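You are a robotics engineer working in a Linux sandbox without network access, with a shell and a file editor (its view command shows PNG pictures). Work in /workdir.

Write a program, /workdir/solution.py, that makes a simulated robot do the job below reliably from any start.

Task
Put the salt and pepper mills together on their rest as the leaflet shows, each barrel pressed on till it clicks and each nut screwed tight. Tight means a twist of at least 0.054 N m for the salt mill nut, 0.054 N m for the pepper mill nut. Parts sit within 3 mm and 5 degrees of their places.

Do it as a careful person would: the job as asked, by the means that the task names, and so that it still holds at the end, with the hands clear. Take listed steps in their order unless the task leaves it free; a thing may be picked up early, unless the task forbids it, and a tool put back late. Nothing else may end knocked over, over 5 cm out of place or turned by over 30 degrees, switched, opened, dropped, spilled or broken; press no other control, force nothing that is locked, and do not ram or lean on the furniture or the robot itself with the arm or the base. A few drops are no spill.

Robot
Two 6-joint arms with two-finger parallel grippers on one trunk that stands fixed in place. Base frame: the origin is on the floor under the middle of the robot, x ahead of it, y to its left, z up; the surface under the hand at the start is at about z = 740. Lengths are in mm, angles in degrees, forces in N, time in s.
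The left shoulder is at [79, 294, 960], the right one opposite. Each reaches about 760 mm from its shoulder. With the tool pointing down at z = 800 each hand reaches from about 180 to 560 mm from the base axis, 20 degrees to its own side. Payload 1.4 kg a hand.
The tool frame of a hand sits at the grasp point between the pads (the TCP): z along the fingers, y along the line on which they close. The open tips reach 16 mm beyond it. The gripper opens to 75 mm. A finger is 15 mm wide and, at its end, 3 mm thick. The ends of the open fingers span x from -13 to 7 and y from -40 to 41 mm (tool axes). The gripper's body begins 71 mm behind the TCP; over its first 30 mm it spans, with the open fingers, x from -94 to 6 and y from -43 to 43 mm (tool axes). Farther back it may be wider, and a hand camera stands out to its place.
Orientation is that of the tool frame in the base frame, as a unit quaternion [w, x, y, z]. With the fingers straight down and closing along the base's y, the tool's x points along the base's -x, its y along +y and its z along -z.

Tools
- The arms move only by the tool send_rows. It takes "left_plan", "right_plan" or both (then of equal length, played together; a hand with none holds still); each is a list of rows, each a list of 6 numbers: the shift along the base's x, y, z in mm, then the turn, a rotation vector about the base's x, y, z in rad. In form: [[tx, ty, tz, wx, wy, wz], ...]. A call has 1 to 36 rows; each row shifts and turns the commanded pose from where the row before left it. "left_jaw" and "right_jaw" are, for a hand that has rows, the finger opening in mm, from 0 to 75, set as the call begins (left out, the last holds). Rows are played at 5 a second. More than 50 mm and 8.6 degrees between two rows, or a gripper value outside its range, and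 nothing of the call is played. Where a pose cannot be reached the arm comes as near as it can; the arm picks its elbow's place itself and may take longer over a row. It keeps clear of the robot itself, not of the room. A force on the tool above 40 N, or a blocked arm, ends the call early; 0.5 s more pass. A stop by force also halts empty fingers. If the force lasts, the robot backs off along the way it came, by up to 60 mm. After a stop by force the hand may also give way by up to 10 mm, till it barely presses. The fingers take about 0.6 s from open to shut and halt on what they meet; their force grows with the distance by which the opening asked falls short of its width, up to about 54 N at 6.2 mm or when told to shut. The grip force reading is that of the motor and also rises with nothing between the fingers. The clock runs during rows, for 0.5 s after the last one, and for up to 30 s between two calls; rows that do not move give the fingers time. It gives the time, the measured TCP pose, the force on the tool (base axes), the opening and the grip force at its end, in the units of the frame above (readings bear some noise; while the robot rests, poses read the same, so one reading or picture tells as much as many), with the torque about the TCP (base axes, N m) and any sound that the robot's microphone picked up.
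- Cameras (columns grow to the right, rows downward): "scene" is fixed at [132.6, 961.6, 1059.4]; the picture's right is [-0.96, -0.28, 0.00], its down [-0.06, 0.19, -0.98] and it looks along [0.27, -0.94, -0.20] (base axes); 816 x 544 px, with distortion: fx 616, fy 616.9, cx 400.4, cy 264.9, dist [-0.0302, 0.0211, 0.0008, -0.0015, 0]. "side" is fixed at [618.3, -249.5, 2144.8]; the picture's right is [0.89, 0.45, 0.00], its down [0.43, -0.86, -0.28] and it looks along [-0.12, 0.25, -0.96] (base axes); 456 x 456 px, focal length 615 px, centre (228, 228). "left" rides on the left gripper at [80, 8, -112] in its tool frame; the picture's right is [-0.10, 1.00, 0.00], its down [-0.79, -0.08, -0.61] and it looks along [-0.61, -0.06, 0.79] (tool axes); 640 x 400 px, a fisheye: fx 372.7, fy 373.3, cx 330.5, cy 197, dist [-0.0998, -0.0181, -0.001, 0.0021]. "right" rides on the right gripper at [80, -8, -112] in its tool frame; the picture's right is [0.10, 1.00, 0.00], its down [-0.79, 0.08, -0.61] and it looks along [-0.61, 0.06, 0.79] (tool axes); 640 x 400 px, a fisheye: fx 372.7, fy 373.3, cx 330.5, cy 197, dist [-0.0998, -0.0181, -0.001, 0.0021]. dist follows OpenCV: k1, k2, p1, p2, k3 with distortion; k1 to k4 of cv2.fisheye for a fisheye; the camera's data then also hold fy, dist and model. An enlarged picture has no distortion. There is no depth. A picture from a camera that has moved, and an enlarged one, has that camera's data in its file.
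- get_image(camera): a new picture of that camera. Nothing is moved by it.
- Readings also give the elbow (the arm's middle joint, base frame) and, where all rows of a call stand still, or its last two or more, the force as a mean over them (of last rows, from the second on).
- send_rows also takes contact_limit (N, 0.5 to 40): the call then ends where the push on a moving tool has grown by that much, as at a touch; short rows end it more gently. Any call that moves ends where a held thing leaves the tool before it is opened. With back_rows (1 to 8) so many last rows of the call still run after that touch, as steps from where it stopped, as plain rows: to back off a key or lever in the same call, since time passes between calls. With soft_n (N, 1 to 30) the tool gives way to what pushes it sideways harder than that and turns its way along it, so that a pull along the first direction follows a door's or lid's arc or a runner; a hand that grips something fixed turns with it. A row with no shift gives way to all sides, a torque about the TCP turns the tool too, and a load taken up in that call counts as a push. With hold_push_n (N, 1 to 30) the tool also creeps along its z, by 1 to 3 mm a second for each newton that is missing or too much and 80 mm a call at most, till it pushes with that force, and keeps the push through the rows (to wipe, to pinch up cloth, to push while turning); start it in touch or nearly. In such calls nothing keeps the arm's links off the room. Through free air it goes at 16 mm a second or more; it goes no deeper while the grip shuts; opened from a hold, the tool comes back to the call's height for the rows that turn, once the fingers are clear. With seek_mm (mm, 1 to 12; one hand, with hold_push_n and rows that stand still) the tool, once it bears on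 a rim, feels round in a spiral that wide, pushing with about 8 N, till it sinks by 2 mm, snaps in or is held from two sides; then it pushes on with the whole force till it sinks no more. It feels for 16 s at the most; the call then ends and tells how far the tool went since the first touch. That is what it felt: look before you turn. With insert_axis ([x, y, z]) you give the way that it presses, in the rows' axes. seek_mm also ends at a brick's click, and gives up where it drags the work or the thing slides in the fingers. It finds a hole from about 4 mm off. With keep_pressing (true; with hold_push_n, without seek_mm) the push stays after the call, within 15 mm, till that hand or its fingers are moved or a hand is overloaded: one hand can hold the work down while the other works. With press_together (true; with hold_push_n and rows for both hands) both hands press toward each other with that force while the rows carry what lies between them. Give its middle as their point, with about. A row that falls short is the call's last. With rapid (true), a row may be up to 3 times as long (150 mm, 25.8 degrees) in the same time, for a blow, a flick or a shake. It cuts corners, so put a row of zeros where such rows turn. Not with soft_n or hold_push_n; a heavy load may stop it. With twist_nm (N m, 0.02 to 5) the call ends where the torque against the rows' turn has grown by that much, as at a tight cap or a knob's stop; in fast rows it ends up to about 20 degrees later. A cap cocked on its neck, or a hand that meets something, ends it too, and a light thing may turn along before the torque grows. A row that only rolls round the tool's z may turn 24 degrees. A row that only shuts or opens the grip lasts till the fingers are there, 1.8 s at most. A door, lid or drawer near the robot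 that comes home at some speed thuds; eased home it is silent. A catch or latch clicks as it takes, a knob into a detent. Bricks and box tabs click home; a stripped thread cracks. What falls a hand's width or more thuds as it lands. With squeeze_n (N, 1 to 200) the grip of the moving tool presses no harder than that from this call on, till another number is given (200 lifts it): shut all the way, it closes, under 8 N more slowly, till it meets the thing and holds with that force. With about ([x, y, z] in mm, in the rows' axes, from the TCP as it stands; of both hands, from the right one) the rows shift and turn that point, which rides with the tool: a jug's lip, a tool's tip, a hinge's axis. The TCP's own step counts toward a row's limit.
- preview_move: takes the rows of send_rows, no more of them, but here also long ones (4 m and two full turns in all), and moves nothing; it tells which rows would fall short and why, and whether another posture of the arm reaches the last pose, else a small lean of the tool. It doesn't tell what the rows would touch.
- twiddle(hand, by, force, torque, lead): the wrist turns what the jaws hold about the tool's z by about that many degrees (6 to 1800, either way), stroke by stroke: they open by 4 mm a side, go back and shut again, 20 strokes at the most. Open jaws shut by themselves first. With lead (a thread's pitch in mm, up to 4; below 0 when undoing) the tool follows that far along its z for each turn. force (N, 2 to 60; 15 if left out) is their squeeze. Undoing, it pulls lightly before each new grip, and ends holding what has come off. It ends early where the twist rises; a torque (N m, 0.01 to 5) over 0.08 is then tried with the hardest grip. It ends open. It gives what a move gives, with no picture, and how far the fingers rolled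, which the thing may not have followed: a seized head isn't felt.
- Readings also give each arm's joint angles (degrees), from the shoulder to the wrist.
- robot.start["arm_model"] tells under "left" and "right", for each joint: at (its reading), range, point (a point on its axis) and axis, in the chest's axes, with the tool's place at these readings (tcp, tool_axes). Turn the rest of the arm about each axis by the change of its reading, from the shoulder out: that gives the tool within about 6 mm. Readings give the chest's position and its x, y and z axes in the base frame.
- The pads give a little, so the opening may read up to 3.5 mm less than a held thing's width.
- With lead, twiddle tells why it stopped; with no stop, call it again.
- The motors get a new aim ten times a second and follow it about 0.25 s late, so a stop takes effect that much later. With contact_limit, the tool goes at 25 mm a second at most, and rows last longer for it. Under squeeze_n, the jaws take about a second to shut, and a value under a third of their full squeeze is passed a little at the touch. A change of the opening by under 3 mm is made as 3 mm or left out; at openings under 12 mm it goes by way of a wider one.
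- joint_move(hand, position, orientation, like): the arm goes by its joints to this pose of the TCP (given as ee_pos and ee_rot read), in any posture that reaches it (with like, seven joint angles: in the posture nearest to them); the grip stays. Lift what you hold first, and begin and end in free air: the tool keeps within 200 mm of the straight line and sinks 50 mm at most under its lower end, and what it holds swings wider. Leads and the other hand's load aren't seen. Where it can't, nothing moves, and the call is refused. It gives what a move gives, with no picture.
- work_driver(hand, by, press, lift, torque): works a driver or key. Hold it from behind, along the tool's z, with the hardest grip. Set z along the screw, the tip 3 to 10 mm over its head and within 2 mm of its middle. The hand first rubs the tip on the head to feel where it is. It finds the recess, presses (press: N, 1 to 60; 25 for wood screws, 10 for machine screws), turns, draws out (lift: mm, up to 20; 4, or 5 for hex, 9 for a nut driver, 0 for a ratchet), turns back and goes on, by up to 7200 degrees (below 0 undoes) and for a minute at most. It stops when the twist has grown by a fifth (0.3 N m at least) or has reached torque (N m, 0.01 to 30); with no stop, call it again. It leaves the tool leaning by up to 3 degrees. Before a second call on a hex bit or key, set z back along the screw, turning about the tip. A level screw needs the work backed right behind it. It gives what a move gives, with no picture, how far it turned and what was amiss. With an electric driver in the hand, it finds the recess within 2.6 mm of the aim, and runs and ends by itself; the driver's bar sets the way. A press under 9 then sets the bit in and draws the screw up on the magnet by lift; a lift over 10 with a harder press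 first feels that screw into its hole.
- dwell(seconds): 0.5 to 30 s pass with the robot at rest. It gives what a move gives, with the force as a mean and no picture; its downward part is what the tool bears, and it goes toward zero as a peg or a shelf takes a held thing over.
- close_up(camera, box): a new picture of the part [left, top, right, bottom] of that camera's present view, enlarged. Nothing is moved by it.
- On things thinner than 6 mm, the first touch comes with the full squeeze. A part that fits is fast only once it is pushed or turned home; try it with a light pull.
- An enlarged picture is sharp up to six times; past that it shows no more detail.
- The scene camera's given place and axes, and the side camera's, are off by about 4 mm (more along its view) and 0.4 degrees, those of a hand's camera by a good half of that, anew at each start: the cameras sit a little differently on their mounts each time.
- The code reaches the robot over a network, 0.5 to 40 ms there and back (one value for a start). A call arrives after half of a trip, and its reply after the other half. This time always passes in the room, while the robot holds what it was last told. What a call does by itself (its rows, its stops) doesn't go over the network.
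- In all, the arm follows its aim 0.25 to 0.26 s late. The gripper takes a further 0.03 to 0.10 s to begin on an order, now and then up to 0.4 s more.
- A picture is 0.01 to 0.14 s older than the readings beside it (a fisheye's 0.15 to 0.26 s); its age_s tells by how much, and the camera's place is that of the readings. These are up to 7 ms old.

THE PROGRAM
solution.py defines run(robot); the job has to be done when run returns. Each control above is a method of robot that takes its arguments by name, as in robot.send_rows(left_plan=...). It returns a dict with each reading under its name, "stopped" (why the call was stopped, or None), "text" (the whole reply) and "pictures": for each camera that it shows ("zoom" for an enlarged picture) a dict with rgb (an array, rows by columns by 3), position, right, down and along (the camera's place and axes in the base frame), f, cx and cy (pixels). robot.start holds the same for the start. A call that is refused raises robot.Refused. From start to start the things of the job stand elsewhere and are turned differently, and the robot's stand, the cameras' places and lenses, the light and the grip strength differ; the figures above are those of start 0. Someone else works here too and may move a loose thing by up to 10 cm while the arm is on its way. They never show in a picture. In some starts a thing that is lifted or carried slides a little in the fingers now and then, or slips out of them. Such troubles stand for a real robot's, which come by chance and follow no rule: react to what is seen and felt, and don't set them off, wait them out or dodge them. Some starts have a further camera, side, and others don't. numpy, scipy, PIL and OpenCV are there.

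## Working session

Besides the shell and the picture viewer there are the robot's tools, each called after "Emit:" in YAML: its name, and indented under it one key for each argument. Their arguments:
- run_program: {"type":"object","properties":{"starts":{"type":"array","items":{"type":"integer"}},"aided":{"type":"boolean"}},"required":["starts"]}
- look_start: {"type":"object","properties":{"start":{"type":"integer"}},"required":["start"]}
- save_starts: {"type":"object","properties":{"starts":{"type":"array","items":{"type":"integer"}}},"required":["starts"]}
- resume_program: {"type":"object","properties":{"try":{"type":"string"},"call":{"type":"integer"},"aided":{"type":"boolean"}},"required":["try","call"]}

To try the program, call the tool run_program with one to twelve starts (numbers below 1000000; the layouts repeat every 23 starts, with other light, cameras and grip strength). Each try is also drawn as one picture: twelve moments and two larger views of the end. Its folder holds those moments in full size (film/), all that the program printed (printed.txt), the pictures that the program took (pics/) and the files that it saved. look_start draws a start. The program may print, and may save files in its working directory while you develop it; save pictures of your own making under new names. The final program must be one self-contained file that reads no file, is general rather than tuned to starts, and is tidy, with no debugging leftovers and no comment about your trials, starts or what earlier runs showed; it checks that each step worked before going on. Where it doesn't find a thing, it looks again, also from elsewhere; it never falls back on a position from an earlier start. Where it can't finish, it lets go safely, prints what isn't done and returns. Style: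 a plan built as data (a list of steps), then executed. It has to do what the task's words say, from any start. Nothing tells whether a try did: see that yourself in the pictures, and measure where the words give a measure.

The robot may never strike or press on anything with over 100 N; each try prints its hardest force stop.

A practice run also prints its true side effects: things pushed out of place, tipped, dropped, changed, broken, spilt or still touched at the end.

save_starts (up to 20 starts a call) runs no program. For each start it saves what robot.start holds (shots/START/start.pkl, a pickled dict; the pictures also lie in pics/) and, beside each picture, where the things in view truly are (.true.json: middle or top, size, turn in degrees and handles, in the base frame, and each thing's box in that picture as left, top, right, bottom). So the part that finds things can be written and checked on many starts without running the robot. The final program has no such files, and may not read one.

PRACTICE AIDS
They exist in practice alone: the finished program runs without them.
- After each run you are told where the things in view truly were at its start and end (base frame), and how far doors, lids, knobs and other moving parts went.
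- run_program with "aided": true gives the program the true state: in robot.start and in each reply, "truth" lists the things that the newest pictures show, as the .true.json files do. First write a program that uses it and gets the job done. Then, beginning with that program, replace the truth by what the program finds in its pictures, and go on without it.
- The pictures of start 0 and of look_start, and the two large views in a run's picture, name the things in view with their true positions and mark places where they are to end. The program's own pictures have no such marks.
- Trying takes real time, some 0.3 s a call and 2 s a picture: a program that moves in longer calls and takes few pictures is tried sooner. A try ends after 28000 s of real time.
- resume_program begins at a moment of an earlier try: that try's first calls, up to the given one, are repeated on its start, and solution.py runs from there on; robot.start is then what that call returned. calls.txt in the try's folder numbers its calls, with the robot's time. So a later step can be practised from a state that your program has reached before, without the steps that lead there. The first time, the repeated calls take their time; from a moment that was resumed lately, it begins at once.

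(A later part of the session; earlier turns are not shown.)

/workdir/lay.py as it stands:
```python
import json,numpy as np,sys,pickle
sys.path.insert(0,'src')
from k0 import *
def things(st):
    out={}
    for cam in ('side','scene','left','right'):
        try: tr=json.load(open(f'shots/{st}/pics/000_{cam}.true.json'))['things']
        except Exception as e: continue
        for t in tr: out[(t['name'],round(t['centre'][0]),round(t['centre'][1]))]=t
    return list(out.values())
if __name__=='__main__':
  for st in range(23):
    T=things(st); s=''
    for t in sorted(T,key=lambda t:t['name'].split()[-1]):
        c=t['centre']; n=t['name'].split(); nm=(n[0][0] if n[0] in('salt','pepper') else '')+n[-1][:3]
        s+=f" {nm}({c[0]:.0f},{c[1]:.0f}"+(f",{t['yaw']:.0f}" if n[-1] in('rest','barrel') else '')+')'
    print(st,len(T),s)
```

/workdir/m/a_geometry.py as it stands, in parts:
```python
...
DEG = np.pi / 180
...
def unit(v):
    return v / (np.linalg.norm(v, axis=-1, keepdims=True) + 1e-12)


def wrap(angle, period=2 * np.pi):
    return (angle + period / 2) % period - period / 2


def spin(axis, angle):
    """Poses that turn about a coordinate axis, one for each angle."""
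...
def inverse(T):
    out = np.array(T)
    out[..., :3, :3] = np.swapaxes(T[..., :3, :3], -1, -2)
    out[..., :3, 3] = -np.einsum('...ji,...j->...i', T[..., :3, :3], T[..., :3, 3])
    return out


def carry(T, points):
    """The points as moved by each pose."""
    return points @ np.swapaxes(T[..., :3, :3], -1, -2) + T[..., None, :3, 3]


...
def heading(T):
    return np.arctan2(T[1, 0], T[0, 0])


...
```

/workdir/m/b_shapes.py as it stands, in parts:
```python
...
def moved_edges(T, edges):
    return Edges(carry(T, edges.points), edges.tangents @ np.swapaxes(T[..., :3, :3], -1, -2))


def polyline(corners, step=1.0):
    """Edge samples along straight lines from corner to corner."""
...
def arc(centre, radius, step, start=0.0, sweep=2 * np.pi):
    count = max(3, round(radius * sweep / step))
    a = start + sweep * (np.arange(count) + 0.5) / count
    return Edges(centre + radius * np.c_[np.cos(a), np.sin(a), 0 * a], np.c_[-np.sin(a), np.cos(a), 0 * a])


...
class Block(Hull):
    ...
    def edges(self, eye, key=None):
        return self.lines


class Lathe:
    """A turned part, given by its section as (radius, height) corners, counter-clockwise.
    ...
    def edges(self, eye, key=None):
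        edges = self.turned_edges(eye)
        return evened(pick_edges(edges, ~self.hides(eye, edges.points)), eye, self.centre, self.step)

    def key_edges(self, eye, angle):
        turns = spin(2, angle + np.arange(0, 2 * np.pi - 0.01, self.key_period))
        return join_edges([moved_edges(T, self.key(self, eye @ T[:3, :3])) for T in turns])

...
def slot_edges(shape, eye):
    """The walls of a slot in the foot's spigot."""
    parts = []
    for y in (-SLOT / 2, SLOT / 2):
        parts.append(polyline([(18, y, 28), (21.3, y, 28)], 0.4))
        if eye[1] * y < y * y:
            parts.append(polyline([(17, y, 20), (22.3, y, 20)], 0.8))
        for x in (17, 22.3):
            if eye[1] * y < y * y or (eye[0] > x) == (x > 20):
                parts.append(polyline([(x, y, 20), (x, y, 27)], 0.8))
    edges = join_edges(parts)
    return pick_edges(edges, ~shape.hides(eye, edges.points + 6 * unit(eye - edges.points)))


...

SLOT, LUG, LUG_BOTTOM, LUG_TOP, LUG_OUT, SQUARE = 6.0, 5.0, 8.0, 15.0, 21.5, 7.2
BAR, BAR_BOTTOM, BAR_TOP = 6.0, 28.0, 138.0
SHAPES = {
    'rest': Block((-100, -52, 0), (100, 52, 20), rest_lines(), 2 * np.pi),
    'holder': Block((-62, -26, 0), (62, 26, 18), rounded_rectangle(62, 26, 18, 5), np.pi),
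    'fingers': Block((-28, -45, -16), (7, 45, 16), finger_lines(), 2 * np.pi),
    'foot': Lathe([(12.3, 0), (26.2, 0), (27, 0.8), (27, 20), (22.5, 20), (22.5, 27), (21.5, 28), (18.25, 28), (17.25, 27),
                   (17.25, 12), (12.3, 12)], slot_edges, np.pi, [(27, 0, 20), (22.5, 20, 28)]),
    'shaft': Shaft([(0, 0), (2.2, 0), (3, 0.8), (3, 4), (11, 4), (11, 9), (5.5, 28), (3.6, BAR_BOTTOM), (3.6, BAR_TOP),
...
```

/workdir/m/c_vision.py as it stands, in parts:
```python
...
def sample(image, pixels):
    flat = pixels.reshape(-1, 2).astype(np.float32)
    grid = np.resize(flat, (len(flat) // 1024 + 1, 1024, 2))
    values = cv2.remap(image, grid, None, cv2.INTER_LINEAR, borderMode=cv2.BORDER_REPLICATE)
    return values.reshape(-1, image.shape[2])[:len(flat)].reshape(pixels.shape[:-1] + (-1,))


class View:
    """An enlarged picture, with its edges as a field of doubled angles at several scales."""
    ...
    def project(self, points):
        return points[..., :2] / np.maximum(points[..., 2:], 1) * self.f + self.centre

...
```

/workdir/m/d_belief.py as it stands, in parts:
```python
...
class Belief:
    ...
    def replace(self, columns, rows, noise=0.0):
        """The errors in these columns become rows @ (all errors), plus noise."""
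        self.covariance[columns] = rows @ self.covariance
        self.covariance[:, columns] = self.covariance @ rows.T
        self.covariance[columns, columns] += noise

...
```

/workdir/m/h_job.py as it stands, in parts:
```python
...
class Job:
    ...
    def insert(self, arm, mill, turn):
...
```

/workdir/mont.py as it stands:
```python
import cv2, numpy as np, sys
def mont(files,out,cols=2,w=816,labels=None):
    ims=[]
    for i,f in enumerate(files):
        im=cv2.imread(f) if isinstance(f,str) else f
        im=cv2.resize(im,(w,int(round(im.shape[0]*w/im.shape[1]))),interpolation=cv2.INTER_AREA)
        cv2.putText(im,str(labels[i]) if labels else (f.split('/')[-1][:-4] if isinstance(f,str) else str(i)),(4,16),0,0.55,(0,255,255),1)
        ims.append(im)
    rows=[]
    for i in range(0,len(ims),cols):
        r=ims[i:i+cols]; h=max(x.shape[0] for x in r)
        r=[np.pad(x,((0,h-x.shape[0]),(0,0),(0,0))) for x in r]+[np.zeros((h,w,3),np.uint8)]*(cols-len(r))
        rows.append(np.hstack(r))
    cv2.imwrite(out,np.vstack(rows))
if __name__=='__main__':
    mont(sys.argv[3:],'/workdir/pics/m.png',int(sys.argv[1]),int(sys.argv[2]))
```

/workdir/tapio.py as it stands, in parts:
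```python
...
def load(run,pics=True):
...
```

View /workdir/pics/a.png

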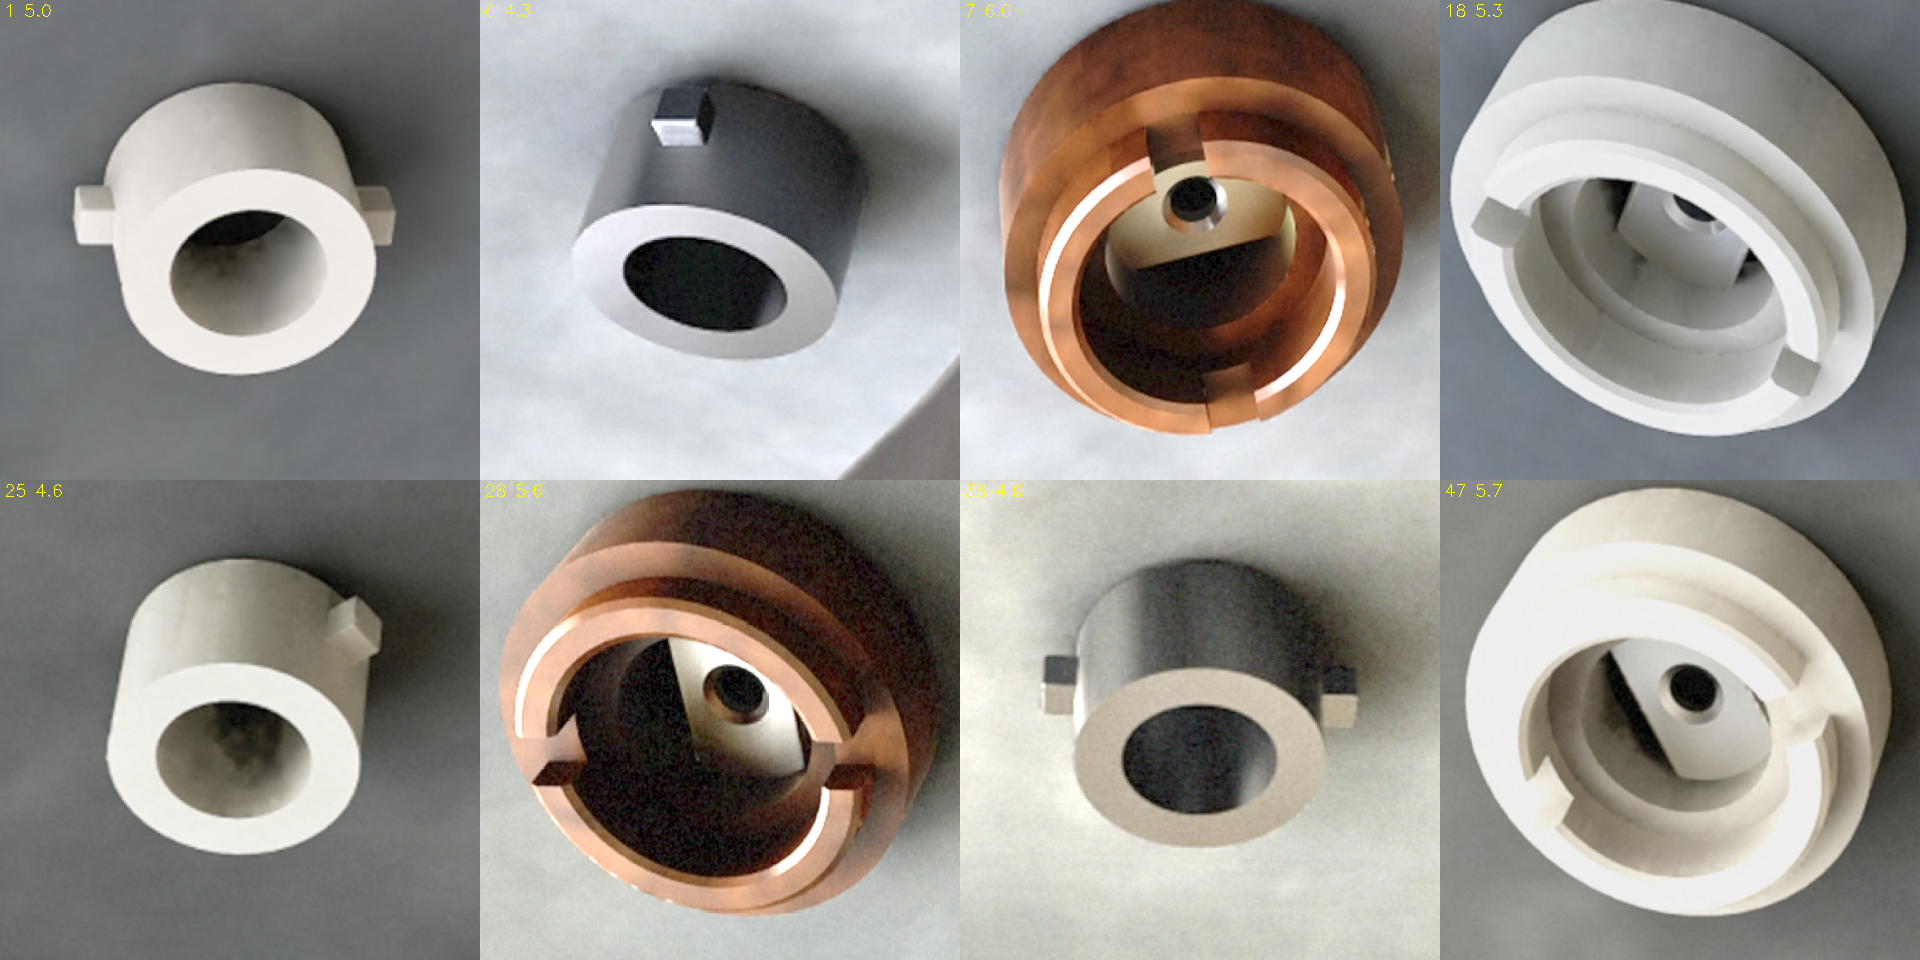

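```bash
cd /workdir; cat > t_key2.py <<'EOF'
import sys,pickle,numpy as np,cv2
sys.path.insert(0,'m'); import b_shapes as B
from c_vision import *
from mont import mont
from lay import things
S=pickle.load(open('keys.pkl','rb'))
for s in S:
    st=int(s['run'].split('start')[1]); c=[t for t in things(st) if s['kind'] in t['name'] ]
    t=min(c,key=lambda t:np.linalg.norm(np.array(t['centre'][:2])-s['world'][:2,3]),default=None)
    s['true']=None if t is None or np.linalg.norm(np.array(t['centre'][:2])-s['world'][:2,3])>25 else t['yaw']*DEG-heading(s['world'])
    s['view']=View(dict(rgb=cv2.imread(s['file'])[...,::-1],f=s['f'],cx=s['cx'],cy=s['cy']))
def relief(view,T,edges,C=0.05):
    """T: poses"""
    P,D=moved_edges(T,edges)
    ends=view.project(P[...,None,:]+D[...,None,:]*np.linspace(-.9,.9,4)[:,None])
    t=unit(ends[...,-1,:]-ends[...,0,:]); n=t[...,::-1]*[1,-1]
    a,b=(sample(view.image,ends+sg*1.3*n[...,None,:]).mean(-2) for sg in(1,-1))
    g=np.linalg.norm(a-b,axis=-1)/(np.linalg.norm(a+b,axis=-1)/2+0.3)
    rnd=unit(view.project(carry(T@spin(2,.01),edges.points))-view.project(P))
    L=np.linalg.norm(ends[...,-1,:]-ends[...,0,:],axis=-1)*P[...,2]/view.f/1.8
    return g/(g+C)*(rnd*n).sum(-1)**2*L, (rnd*n).sum(-1)**2*L
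def votes(s,C=0.05):
    shape=SHAPES[s['kind']]; T=s['T']; eye=inverse(T)[:3,3]; out=[]
    near=T@spin(2,np.arange(-6,6)*.5*DEG)
    for a in np.arange(6,round(shape.key_period/(.5*DEG)),12)*.5*DEG:
        e=shape.key_edges(eye,a); r,w=relief(s['view'],near,e,C); out.append(r.sum(1)/(w.sum(1)+5))
    v=np.concatenate(out)
    return gaussian_filter1d(v,1.2,mode='wrap')-gaussian_filter1d(v,16,mode='wrap')
if __name__=='__main__':
  ims=[];lab=[]
  for i,s in enumerate(S):
    if s['true'] is None: continue
    shape=SHAPES[s['kind']]; line=''
    for C in (.03,.08,.2):
        v=votes(s,C); k=v.argmax(); r=np.roll(v,-k)
        line+=f" | err {wrap(k*.5*DEG-s['true'],shape.key_period)/DEG:6.1f} pk {v.max():.3f} nx {r[10:-10].max():.3f}"
    print(i,s['kind'],f"{s['f']/s['T'][2,3]:.1f}",line)
    if s['f']/s['T'][2,3]>4 and s['kind'] in('ring','foot'):
        T=s['T']; im=cv2.imread(s['file']); g=np.percentile(im[200:440,200:440],97); im=cv2.resize((255*np.clip(im/g*.9,0,1)**.6).astype(np.uint8),None,fx=2,fy=2,interpolation=cv2.INTER_CUBIC)
        for u in s['view'].project(carry(T,shape.key_edges(inverse(T)[:3,3],s['true']).points)): cv2.circle(im,tuple(int(x) for x in u*2+1),1,(255,0,255),-1)
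        c=T[:3,3]+T[:3,2]*18; u=s['view'].project(c)*2; r=int(2*27*s['f']/c[2]); ims.append(cv2.getRectSubPix(im,(2*r,2*r),tuple(map(float,u)))); lab.append(i)
  mont(ims,'pics/a.png',4,480,lab)
EOF
OMP_NUM_THREADS=1 python3 t_key2.py
```

```text
0 head 4.6  | err    0.6 pk 0.049 nx 0.030 | err    1.1 pk 0.041 nx 0.023 | err    0.6 pk 0.029 nx 0.015
1 ring 4.9  | err    6.0 pk 0.249 nx 0.221 | err    6.0 pk 0.227 nx 0.198 | err    6.0 pk 0.168 nx 0.148
2 head 5.2  | err   -5.6 pk 0.050 nx 0.048 | err   -5.6 pk 0.041 nx 0.040 | err   -0.1 pk 0.033 nx 0.027
3 head 1.6  | err   12.1 pk 0.010 nx 0.009 | err    5.1 pk 0.015 nx 0.014 | err    2.1 pk 0.018 nx 0.017
4 ring 1.7  | err   -7.0 pk 0.124 nx 0.104 | err   -6.0 pk 0.128 nx 0.086 | err   -5.5 pk 0.112 nx 0.057
5 head 2.0  | err   -5.6 pk 0.020 nx 0.019 | err    0.4 pk 0.029 nx 0.027 | err    0.4 pk 0.033 nx 0.028
6 ring 4.2  | err   -5.5 pk 0.116 nx 0.086 | err   -2.0 pk 0.100 nx 0.068 | err   -2.0 pk 0.075 nx 0.047
7 foot 5.8  | err    0.5 pk 0.156 nx 0.067 | err    0.5 pk 0.128 nx 0.058 | err    0.5 pk 0.083 nx 0.041
8 foot 1.5  | err   -1.0 pk 0.103 nx 0.074 | err   -1.0 pk 0.116 nx 0.080 | err   -1.0 pk 0.103 nx 0.067
9 head 1.9  | err   -6.0 pk 0.023 nx 0.022 | err   -1.5 pk 0.033 nx 0.031 | err   -1.0 pk 0.037 nx 0.032
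10 foot 1.3  | err  -88.5 pk 0.070 nx 0.050 | err  -88.5 pk 0.059 nx 0.049 | err    0.5 pk 0.042 nx 0.040
11 head 1.5  | err    0.3 pk 0.010 nx 0.009 | err    0.3 pk 0.012 nx 0.011 | err   -0.2 pk 0.011 nx 0.010
12 ring 1.2  | err    0.8 pk 0.085 nx 0.066 | err    0.8 pk 0.086 nx 0.066 | err    1.3 pk 0.067 nx 0.056
13 shaft 3.7  | err  -13.2 pk 0.134 nx 0.094 | err  -11.7 pk 0.142 nx 0.090 | err  -10.7 pk 0.124 nx 0.047
14 shaft 3.7  | err    6.8 pk 0.146 nx 0.105 | err    5.3 pk 0.132 nx 0.083 | err    4.8 pk 0.101 nx 0.063
15 shaft 1.7  | err  -15.2 pk 0.061 nx 0.049 | err  -13.7 pk 0.067 nx 0.041 | err  -13.2 pk 0.060 nx 0.044
16 shaft 1.7  | err    9.8 pk 0.081 nx 0.068 | err    8.8 pk 0.069 nx 0.062 | err    6.8 pk 0.050 nx 0.044
17 ring 1.3  | err   -0.6 pk 0.145 nx 0.104 | err   -0.6 pk 0.169 nx 0.114 | err   -0.6 pk 0.150 nx 0.095
18 foot 5.2  | err    0.1 pk 0.325 nx 0.169 | err    0.1 pk 0.290 nx 0.160 | err    0.1 pk 0.206 nx 0.119
19 shaft 2.1  | err  -14.8 pk 0.068 nx 0.047 | err  -13.8 pk 0.079 nx 0.043 | err  -13.3 pk 0.074 nx 0.042
20 shaft 2.1  | err    9.7 pk 0.090 nx 0.085 | err  -23.3 pk 0.078 nx 0.076 | err    5.2 pk 0.058 nx 0.056
21 ring 1.5  | err   40.4 pk 0.088 nx 0.085 | err   39.9 pk 0.088 nx 0.074 | err   18.4 pk 0.065 nx 0.063
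22 foot 2.0  | err    0.1 pk 0.200 nx 0.058 | err    0.1 pk 0.201 nx 0.059 | err    0.1 pk 0.163 nx 0.055
23 foot 1.7  | err   -0.4 pk 0.176 nx 0.074 | err   -0.4 pk 0.182 nx 0.070 | err   -0.4 pk 0.153 nx 0.060
24 foot 1.4  | err   -0.9 pk 0.122 nx 0.079 | err   -0.9 pk 0.130 nx 0.071 | err   -0.4 pk 0.112 nx 0.054
25 ring 4.5  | err    0.9 pk 0.084 nx 0.068 | err    0.9 pk 0.080 nx 0.067 | err    0.9 pk 0.061 nx 0.055
26 head 5.4  | err    0.0 pk 0.108 nx 0.026 | err    0.0 pk 0.078 nx 0.025 | err    0.5 pk 0.037 nx 0.020
27 ring 1.5  | err    1.4 pk 0.047 nx 0.043 | err    1.9 pk 0.062 nx 0.048 | err    1.9 pk 0.059 nx 0.036
28 foot 5.4  | err    1.0 pk 0.149 nx 0.106 | err    1.5 pk 0.159 nx 0.095 | err    1.5 pk 0.138 nx 0.070
29 head 4.9  | err   -0.5 pk 0.061 nx 0.037 | err   -0.0 pk 0.049 nx 0.036 | err    2.0 pk 0.032 nx 0.026
30 head 1.8  | err    0.5 pk 0.016 nx 0.014 | err    0.5 pk 0.020 nx 0.018 | err    0.5 pk 0.020 nx 0.017
31 ring 1.9  | err    3.3 pk 0.127 nx 0.078 | err    3.3 pk 0.137 nx 0.075 | err    3.8 pk 0.115 nx 0.059
32 head 2.2  | err    2.5 pk 0.024 nx 0.016 | err    2.0 pk 0.027 nx 0.020 | err    1.0 pk 0.025 nx 0.020
33 head 1.4  | err    7.0 pk 0.009 nx 0.008 | err    5.5 pk 0.012 nx 0.011 | err    4.0 pk 0.014 nx 0.014
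34 head 1.7  | err   -2.5 pk 0.012 nx 0.012 | err    0.0 pk 0.018 nx 0.016 | err    0.0 pk 0.018 nx 0.015
35 head 2.1  | err   -0.5 pk 0.030 nx 0.028 | err   -0.5 pk 0.034 nx 0.028 | err   -0.5 pk 0.028 nx 0.021
36 foot 1.7  | err    0.5 pk 0.130 nx 0.070 | err    0.5 pk 0.184 nx 0.089 | err    0.5 pk 0.197 nx 0.087
37 ring 1.5  | err   -7.8 pk 0.104 nx 0.067 | err   -7.3 pk 0.107 nx 0.084 | err   -7.3 pk 0.095 nx 0.087
38 ring 4.5  | err   -8.0 pk 0.176 nx 0.079 | err   -7.5 pk 0.158 nx 0.074 | err   -7.0 pk 0.123 nx 0.055
39 ring 1.5  | err   -7.6 pk 0.127 nx 0.067 | err   -7.6 pk 0.134 nx 0.067 | err   -7.1 pk 0.107 nx 0.055
40 ring 1.8  | err   -7.6 pk 0.175 nx 0.121 | err   -7.6 pk 0.193 nx 0.130 | err   -7.6 pk 0.164 nx 0.104
41 shaft 4.4  | err   -3.3 pk 0.162 nx 0.118 | err   -2.8 pk 0.158 nx 0.096 | err   -2.3 pk 0.119 nx 0.056
42 shaft 3.5  | err   -7.4 pk 0.118 nx 0.097 | err   -5.9 pk 0.120 nx 0.093 | err   -4.9 pk 0.097 nx 0.061
43 shaft 1.8  | err  -10.5 pk 0.076 nx 0.062 | err   -7.5 pk 0.073 nx 0.060 | err   -6.0 pk 0.059 nx 0.049
44 shaft 1.7  | err  -14.3 pk 0.070 nx 0.055 | err  -12.8 pk 0.052 nx 0.045 | err   16.7 pk 0.033 nx 0.032
45 shaft 1.5  | err  -13.5 pk 0.067 nx 0.058 | err  -10.5 pk 0.065 nx 0.053 | err   -9.0 pk 0.052 nx 0.041
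46 shaft 1.4  | err  -15.1 pk 0.047 nx 0.043 | err   11.9 pk 0.037 nx 0.036 | err    5.4 pk 0.032 nx 0.032
47 foot 5.5  | err    1.5 pk 0.134 nx 0.038 | err    2.0 pk 0.092 nx 0.031 | err    2.0 pk 0.058 nx 0.023
48 foot 1.5  | err   14.0 pk 0.072 nx 0.071 | err   80.5 pk 0.078 nx 0.067 | err   80.5 pk 0.076 nx 0.050
```

View /workdir/pics/a.png

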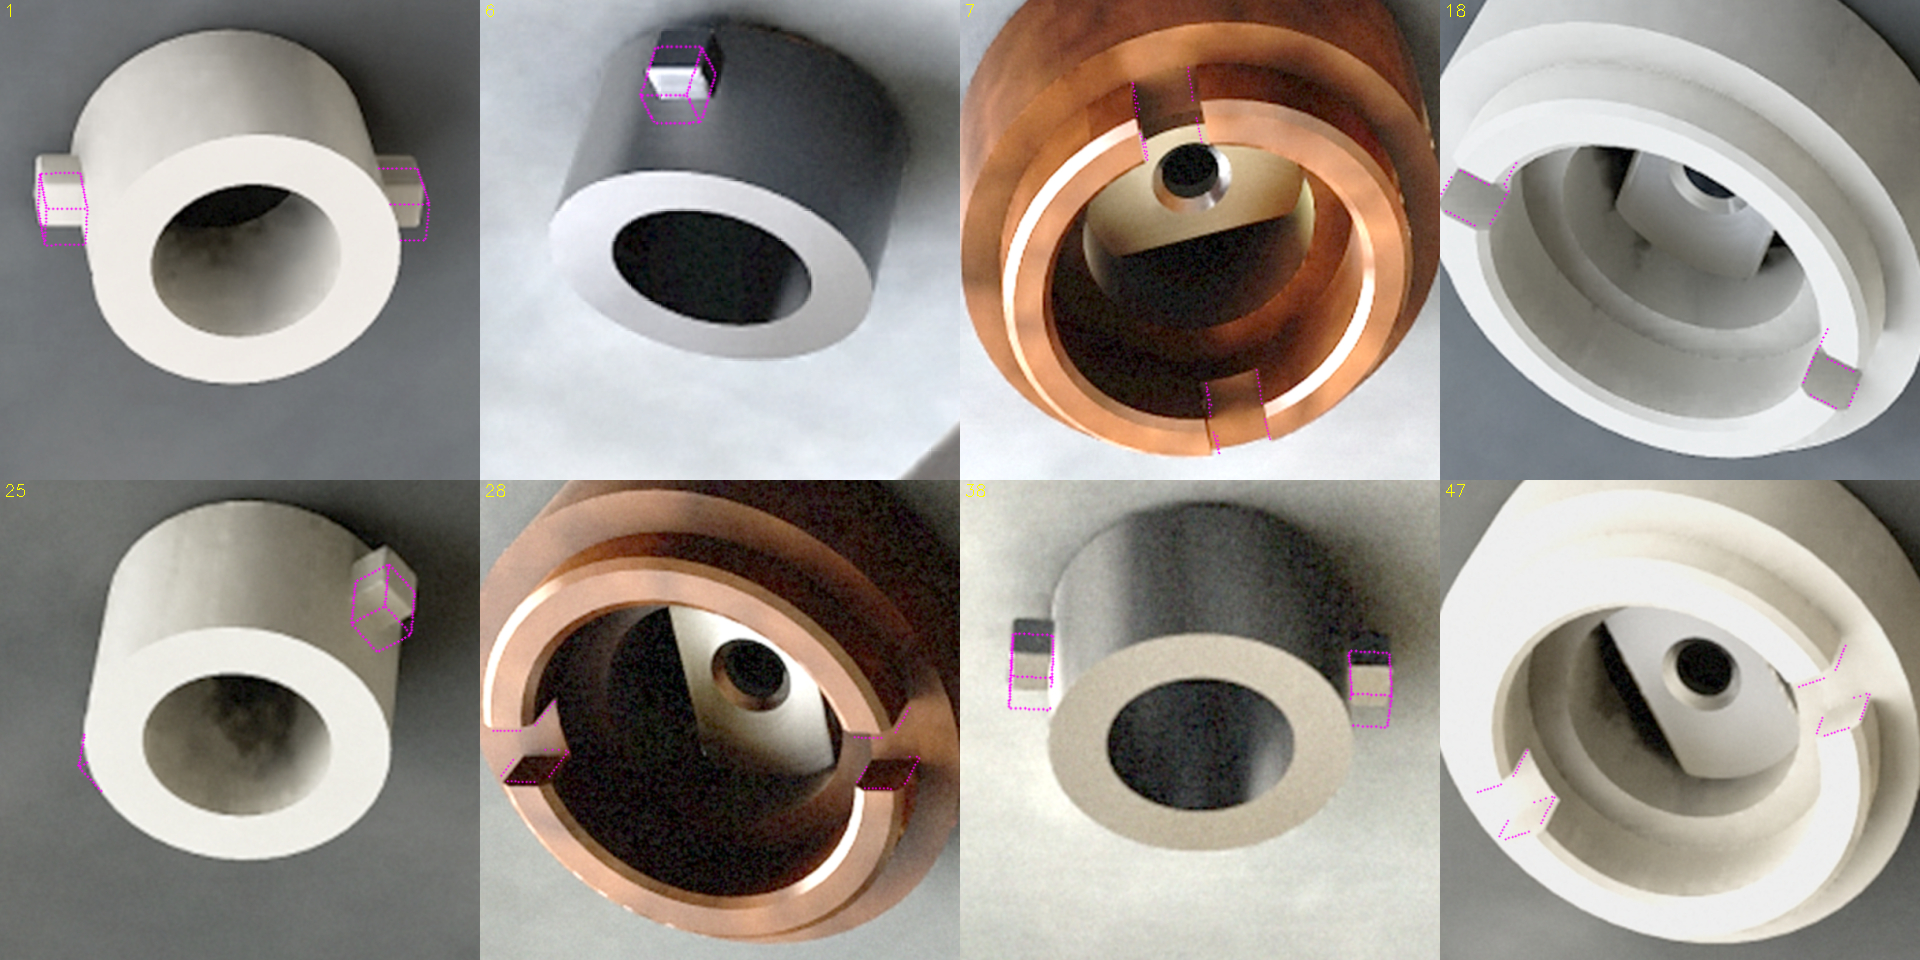

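```bash
cd /workdir; cat > t_key3.py <<'EOF'
from t_key2 import *
def score(kind,minres=3.4):
    tot=[]
    for s in S:
        if s['kind']==kind and s['true'] is not None and s['f']/s['T'][2,3]>minres:
            T=s['T']; e=SHAPES[kind].key_edges(inverse(T)[:3,3],s['true']); view=s['view']
            P,D=moved_edges(T,e); ends=view.project(P[...,None,:]+D[...,None,:]*np.linspace(-.9,.9,4)[:,None])
            t=unit(ends[...,-1,:]-ends[...,0,:]); n=t[...,::-1]*[1,-1]
            a,b=(sample(view.image,ends+sg*1.0*n[...,None,:]).mean(-2) for sg in(1,-1))
            g=np.linalg.norm(a-b,axis=-1)/(np.linalg.norm(a+b,axis=-1)/2+0.3); tot.append((g/(g+.15)).mean())
    return np.mean(tot)
B.LUG_BOTTOM,B.LUG_TOP=4.5,10.5
for kind,names in (('ring',['LUG_BOTTOM','LUG_TOP','LUG','LUG_OUT']*2),('foot',['SLOT']),('head',['SQUARE']),('shaft',['BAR'])):
    for nm in names:
        v0=getattr(B,nm); r=[]
        for d in np.arange(-2,2.01,.2):
            setattr(B,nm,v0+d); r.append(score(kind))
        setattr(B,nm,v0-2+.2*np.argmax(r)); print(nm,round(getattr(B,nm),2),np.round(np.array(r)*100).astype(int))
ims=[]
for i in (7,18,28,47):
    s=S[i]; T=s['T']; im=cv2.imread(s['file']); g=np.percentile(im[200:440,200:440],97); im=cv2.resize((255*np.clip(im/g*.9,0,1)**(.6 if i in(7,28) else 1.8)).astype(np.uint8),None,fx=3,fy=3,interpolation=cv2.INTER_CUBIC)
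    for (r,z,col) in ((17.25,27,(0,255,0)),(17.25,16,(255,0,0)),(17.25,12,(0,0,255)),(13.5,16,(255,255,0)),(12.3,12,(0,255,255)),(3.3,3,(255,0,255))):
        for u in s['view'].project(carry(T,arc((0,0,z),r,2.5 if r>5 else 1.5).points)): cv2.circle(im,tuple(int(x) for x in u*3+1.5),2,col,-1)
    c=T[:3,3]+T[:3,2]*18; u=s['view'].project(c)*3; r=int(3*24*s['f']/c[2]); ims.append(cv2.getRectSubPix(im,(2*r,2*r),tuple(map(float,u))))
mont(ims,'pics/a.png',2,760)
EOF
OMP_NUM_THREADS=1 python3 t_key3.py
```

```text
LUG_BOTTOM 4.9 [32 32 32 33 33 34 35 36 36 37 38 38 38 38 38 37 36 35 34 32 32]
LUG_TOP 11.5 [31 31 30 30 31 32 34 34 35 37 38 40 40 41 42 42 40 39 37 36 35]
LUG 5.6 [26 27 28 29 31 32 33 36 38 40 42 43 44 45 44 44 43 42 40 38 35]
LUG_OUT 21.5 [24 25 25 26 28 29 31 35 39 43 45 43 39 34 31 29 28 26 26 26 25]
LUG_BOTTOM 5.3 [39 39 39 40 40 41 42 43 43 44 45 45 45 45 44 43 42 41 40 39 39]
LUG_TOP 11.3 [34 35 36 38 40 42 43 45 46 46 45 43 41 39 37 36 35 35 34 33 33]
LUG 5.8 [28 30 32 33 36 37 39 41 43 45 46 46 46 46 44 42 40 37 34 33 32]
LUG_OUT 21.5 [25 26 26 27 28 29 31 35 40 45 46 45 41 35 32 30 28 27 27 27 26]
SLOT 6.8 [12 12 12 12 13 13 13 14 17 20 24 28 31 34 35 35 34 32 28 25 22]
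SQUARE 6.4 [30 33 42 51 57 61 64 63 57 49 39 28 18 12  9  7  6  5  4  4  3]
BAR 5.6 [14 16 18 21 25 30 35 39 41 41 38 33 27 22 17 13 11 10 10 10 11]
```

View /workdir/pics/a.png

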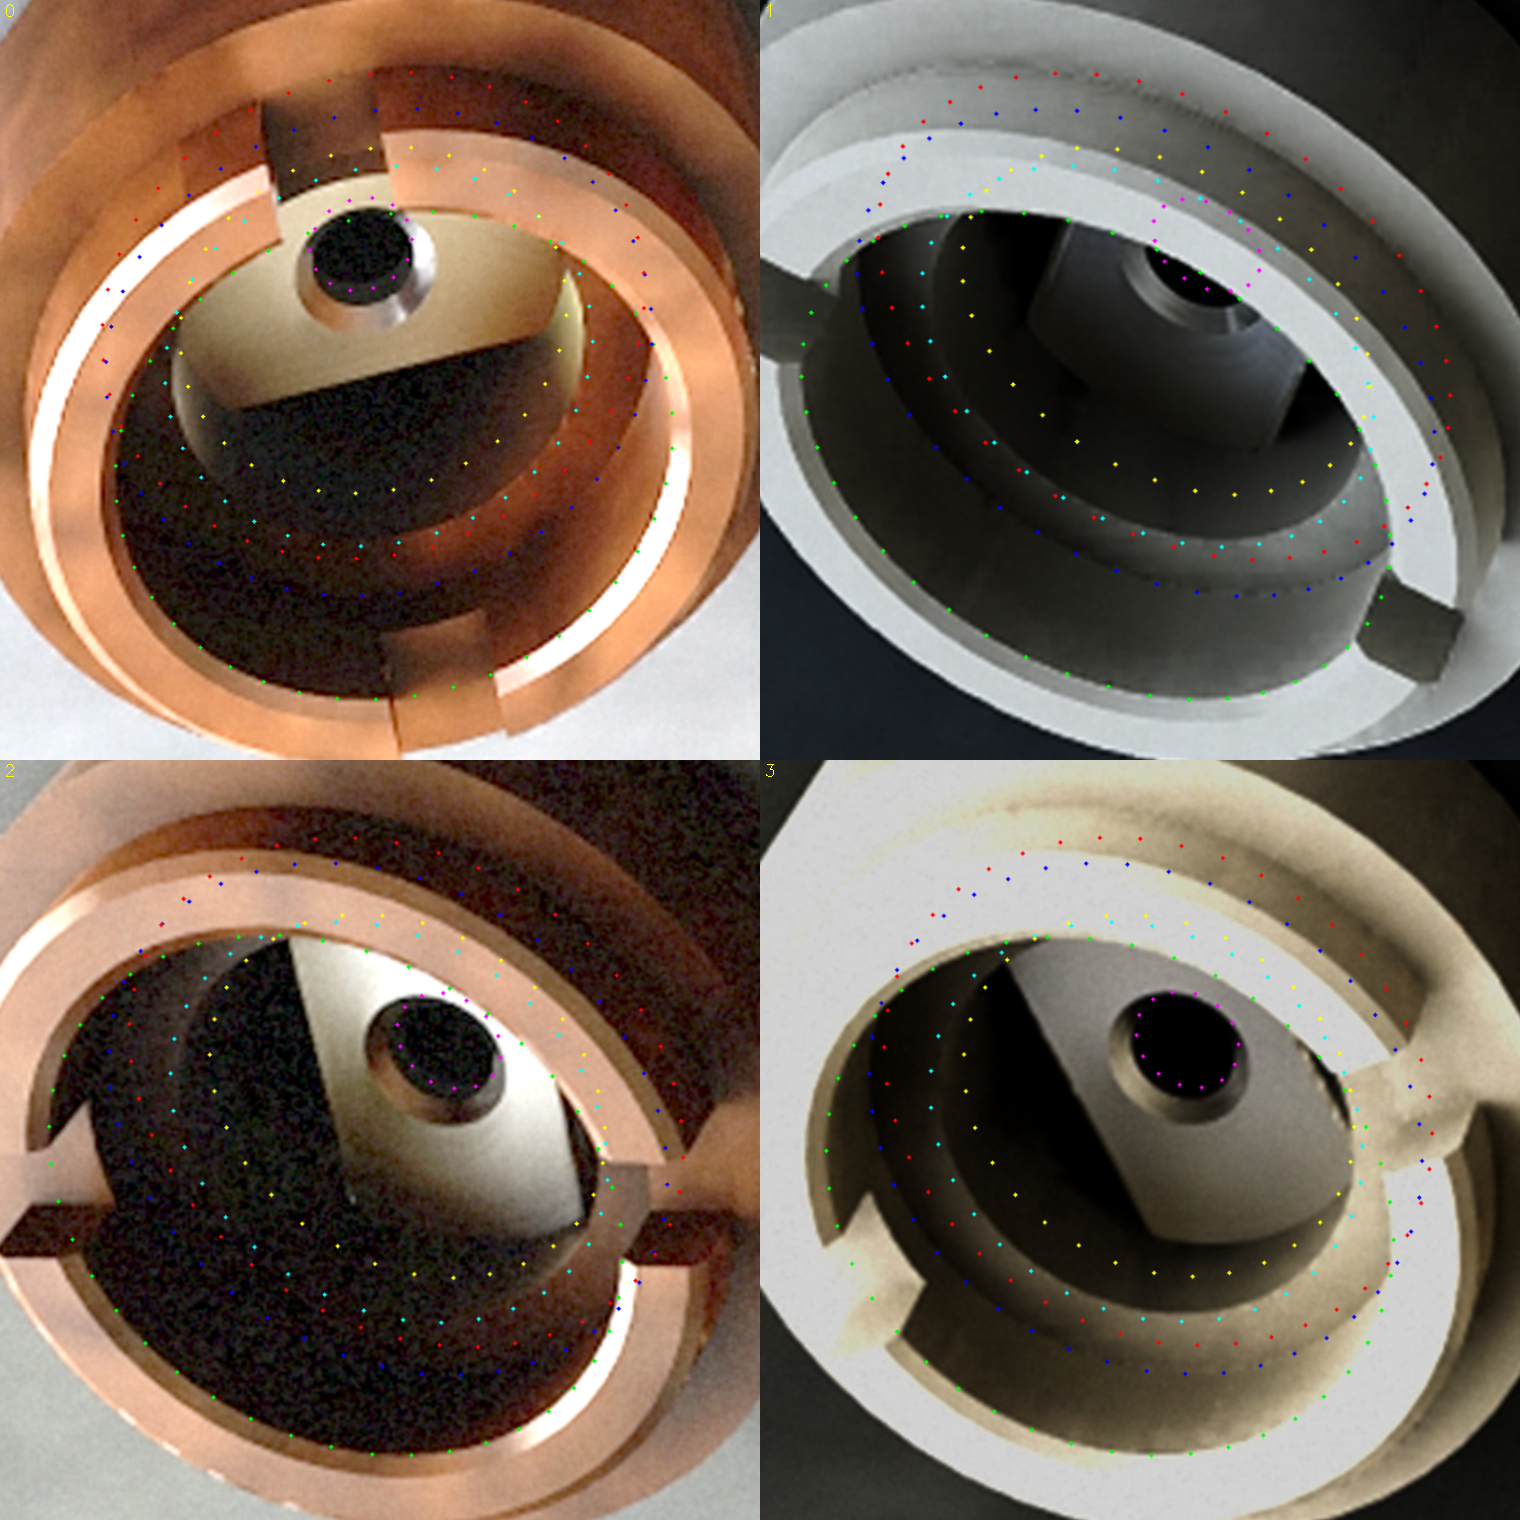

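```bash
cd /workdir; python3 - <<'EOF'
p='m/b_shapes.py'; s=open(p).read()
s=s.replace('''    """The walls of a slot in the foot's spigot."""
    parts = []
''','''    """The walls of a slot in the foot's spigot, and the side of the bridge below it."""
    parts = [polyline([(BRIDGE, -10, BRIDGE_TOP), (BRIDGE, 10, BRIDGE_TOP)], 1.0)]
''')
s=s.replace('''SLOT, LUG, LUG_BOTTOM, LUG_TOP, LUG_OUT, SQUARE = 6.0, 5.0, 8.0, 15.0, 21.5, 7.2
BAR, BAR_BOTTOM, BAR_TOP = 6.0, 28.0, 138.0''','''SLOT, LUG, LUG_BOTTOM, LUG_TOP, LUG_OUT, SQUARE = 6.8, 5.8, 5.2, 11.3, 21.5, 6.4
BRIDGE, BRIDGE_TOP, BAR, BAR_BOTTOM, BAR_TOP = 7.5, 4.0, 5.7, 28.0, 138.0''')
s=s.replace('''Lathe([(12.3, 0), (26.2, 0), (27, 0.8), (27, 20), (22.5, 20), (22.5, 27), (21.5, 28), (18.25, 28), (17.25, 27),
                   (17.25, 12), (12.3, 12)], slot_edges''','''Lathe([(3.2, 0), (26.2, 0), (27, 0.8), (27, 20), (22.5, 20), (22.5, 27), (21.5, 28), (18.25, 28), (17.25, 27),
                   (17.25, 16), (13, 16), (13, 4), (4.3, 4), (3.2, 3)], slot_edges''')
open(p,'w').write(s)
EOF
cat > t_key3b.py <<'EOF'
exec(open('t_key3.py').read().split('B.LUG_BOTTOM,')[0])
for kind,names in (('foot',['BRIDGE','BRIDGE_TOP','BRIDGE','BRIDGE_TOP','SLOT']),):
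    for nm in names:
        v0=getattr(B,nm); r=[]
        for d in np.arange(-2,2.01,.2):
            setattr(B,nm,v0+d); r.append(score(kind))
        setattr(B,nm,v0-2+.2*np.argmax(r)); print(nm,round(getattr(B,nm),2),np.round(np.array(r)*100).astype(int))
EOF
OMP_NUM_THREADS=1 python3 t_key3b.py; OMP_NUM_THREADS=1 python3 t_key2.py | sort -k2,2 -k3,3n | awk '$3>1.6'
```

```text
BRIDGE 8.7 [30 30 29 30 30 30 31 31 31 31 32 33 35 38 39 39 39 38 35 34 33]
BRIDGE_TOP 4.0 [33 34 35 36 37 37 37 38 38 39 39 39 38 37 35 34 33 33 33 33 33]
BRIDGE 8.7 [31 31 31 31 32 33 35 38 39 39 39 38 35 34 33 32 32 33 33 33 33]
BRIDGE_TOP 4.0 [33 34 35 36 37 37 37 38 38 39 39 39 38 37 35 34 33 33 33 33 33]
SLOT 6.8 [20 20 21 22 24 26 29 33 36 38 39 39 38 36 33 30 28 25 23 22 21]
23 foot 1.7  | err   -0.4 pk 0.181 nx 0.061 | err   -0.4 pk 0.186 nx 0.062 | err    0.1 pk 0.156 nx 0.055
36 foot 1.7  | err    0.5 pk 0.120 nx 0.067 | err    0.5 pk 0.169 nx 0.085 | err    1.0 pk 0.179 nx 0.080
22 foot 2.0  | err    0.1 pk 0.213 nx 0.051 | err    0.1 pk 0.214 nx 0.062 | err    0.1 pk 0.175 nx 0.057
18 foot 5.2  | err    0.1 pk 0.386 nx 0.156 | err    0.6 pk 0.370 nx 0.144 | err    0.6 pk 0.284 nx 0.106
28 foot 5.4  | err    0.5 pk 0.250 nx 0.087 | err    0.5 pk 0.265 nx 0.079 | err    0.5 pk 0.226 nx 0.058
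47 foot 5.5  | err    0.5 pk 0.161 nx 0.030 | err    1.0 pk 0.117 nx 0.024 | err    1.0 pk 0.077 nx 0.019
7 foot 5.8  | err   -1.0 pk 0.229 nx 0.069 | err   -1.0 pk 0.194 nx 0.058 | err   -1.0 pk 0.128 nx 0.040
34 head 1.7  | err   -6.0 pk 0.006 nx 0.006 | err   -5.5 pk 0.010 nx 0.010 | err   -3.0 pk 0.012 nx 0.012
30 head 1.8  | err   -2.5 pk 0.008 nx 0.007 | err   -1.5 pk 0.012 nx 0.011 | err    0.5 pk 0.014 nx 0.012
9 head 1.9  | err   -1.5 pk 0.007 nx 0.007 | err   -1.0 pk 0.014 nx 0.013 | err   -1.0 pk 0.021 nx 0.020
5 head 2.0  | err   -0.1 pk 0.007 nx 0.006 | err   -0.1 pk 0.013 nx 0.012 | err   -0.1 pk 0.020 nx 0.017
35 head 2.1  | err    1.5 pk 0.013 nx 0.013 | err    1.0 pk 0.021 nx 0.019 | err    0.5 pk 0.024 nx 0.021
32 head 2.2  | err   -0.5 pk 0.014 nx 0.011 | err    0.0 pk 0.021 nx 0.015 | err    0.0 pk 0.022 nx 0.017
0 head 4.6  | err    0.6 pk 0.033 nx 0.024 | err   -0.4 pk 0.038 nx 0.027 | err   -2.4 pk 0.036 nx 0.022
29 head 4.9  | err   -1.0 pk 0.043 nx 0.034 | err   -0.5 pk 0.060 nx 0.044 | err   -0.5 pk 0.063 nx 0.044
2 head 5.2  | err   -1.1 pk 0.080 nx 0.041 | err   -1.1 pk 0.095 nx 0.045 | err   -1.1 pk 0.084 nx 0.041
26 head 5.4  | err    1.5 pk 0.049 nx 0.045 | err    0.5 pk 0.076 nx 0.060 | err    0.0 pk 0.090 nx 0.060
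4 ring 1.7  | err   -0.0 pk 0.211 nx 0.050 | err   -0.5 pk 0.245 nx 0.056 | err   -0.5 pk 0.226 nx 0.056
40 ring 1.8  | err    0.4 pk 0.184 nx 0.097 | err    0.4 pk 0.210 nx 0.114 | err    0.4 pk 0.184 nx 0.102
31 ring 1.9  | err    0.3 pk 0.157 nx 0.079 | err    0.3 pk 0.188 nx 0.068 | err    0.8 pk 0.179 nx 0.056
6 ring 4.2  | err   -0.5 pk 0.300 nx 0.073 | err   -0.5 pk 0.308 nx 0.074 | err   -0.5 pk 0.251 nx 0.065
25 ring 4.5  | err    0.4 pk 0.259 nx 0.071 | err    0.4 pk 0.281 nx 0.066 | err    0.4 pk 0.245 nx 0.054
38 ring 4.5  | err    1.0 pk 0.335 nx 0.202 | err    1.0 pk 0.323 nx 0.190 | err    1.0 pk 0.249 nx 0.142
1 ring 4.9  | err   -1.0 pk 0.374 nx 0.098 | err   -1.0 pk 0.371 nx 0.075 | err   -1.0 pk 0.292 nx 0.057
15 shaft 1.7  | err  -13.7 pk 0.054 nx 0.051 | err  -13.2 pk 0.056 nx 0.041 | err  -13.2 pk 0.044 nx 0.041
16 shaft 1.7  | err    9.3 pk 0.081 nx 0.054 | err    7.8 pk 0.070 nx 0.053 | err    5.3 pk 0.052 nx 0.042
44 shaft 1.7  | err  -14.3 pk 0.069 nx 0.052 | err  -11.8 pk 0.050 nx 0.042 | err   10.2 pk 0.034 nx 0.032
43 shaft 1.8  | err  -10.0 pk 0.073 nx 0.060 | err   -7.0 pk 0.071 nx 0.060 | err   -5.0 pk 0.058 nx 0.048
19 shaft 2.1  | err  -13.3 pk 0.054 nx 0.048 | err  -13.3 pk 0.056 nx 0.046 | err  -13.3 pk 0.044 nx 0.039
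20 shaft 2.1  | err    9.7 pk 0.089 nx 0.069 | err    6.2 pk 0.076 nx 0.063 | err    3.7 pk 0.061 nx 0.048
42 shaft 3.5  | err   -6.4 pk 0.124 nx 0.096 | err   -5.4 pk 0.126 nx 0.094 | err   -4.4 pk 0.102 nx 0.065
13 shaft 3.7  | err  -11.2 pk 0.103 nx 0.087 | err   -7.7 pk 0.110 nx 0.075 | err   -7.7 pk 0.103 nx 0.048
14 shaft 3.7  | err    5.8 pk 0.154 nx 0.105 | err    4.3 pk 0.146 nx 0.095 | err    3.8 pk 0.116 nx 0.078
41 shaft 4.4  | err   -2.3 pk 0.170 nx 0.131 | err   -1.8 pk 0.174 nx 0.113 | err   -1.3 pk 0.137 nx 0.072
```

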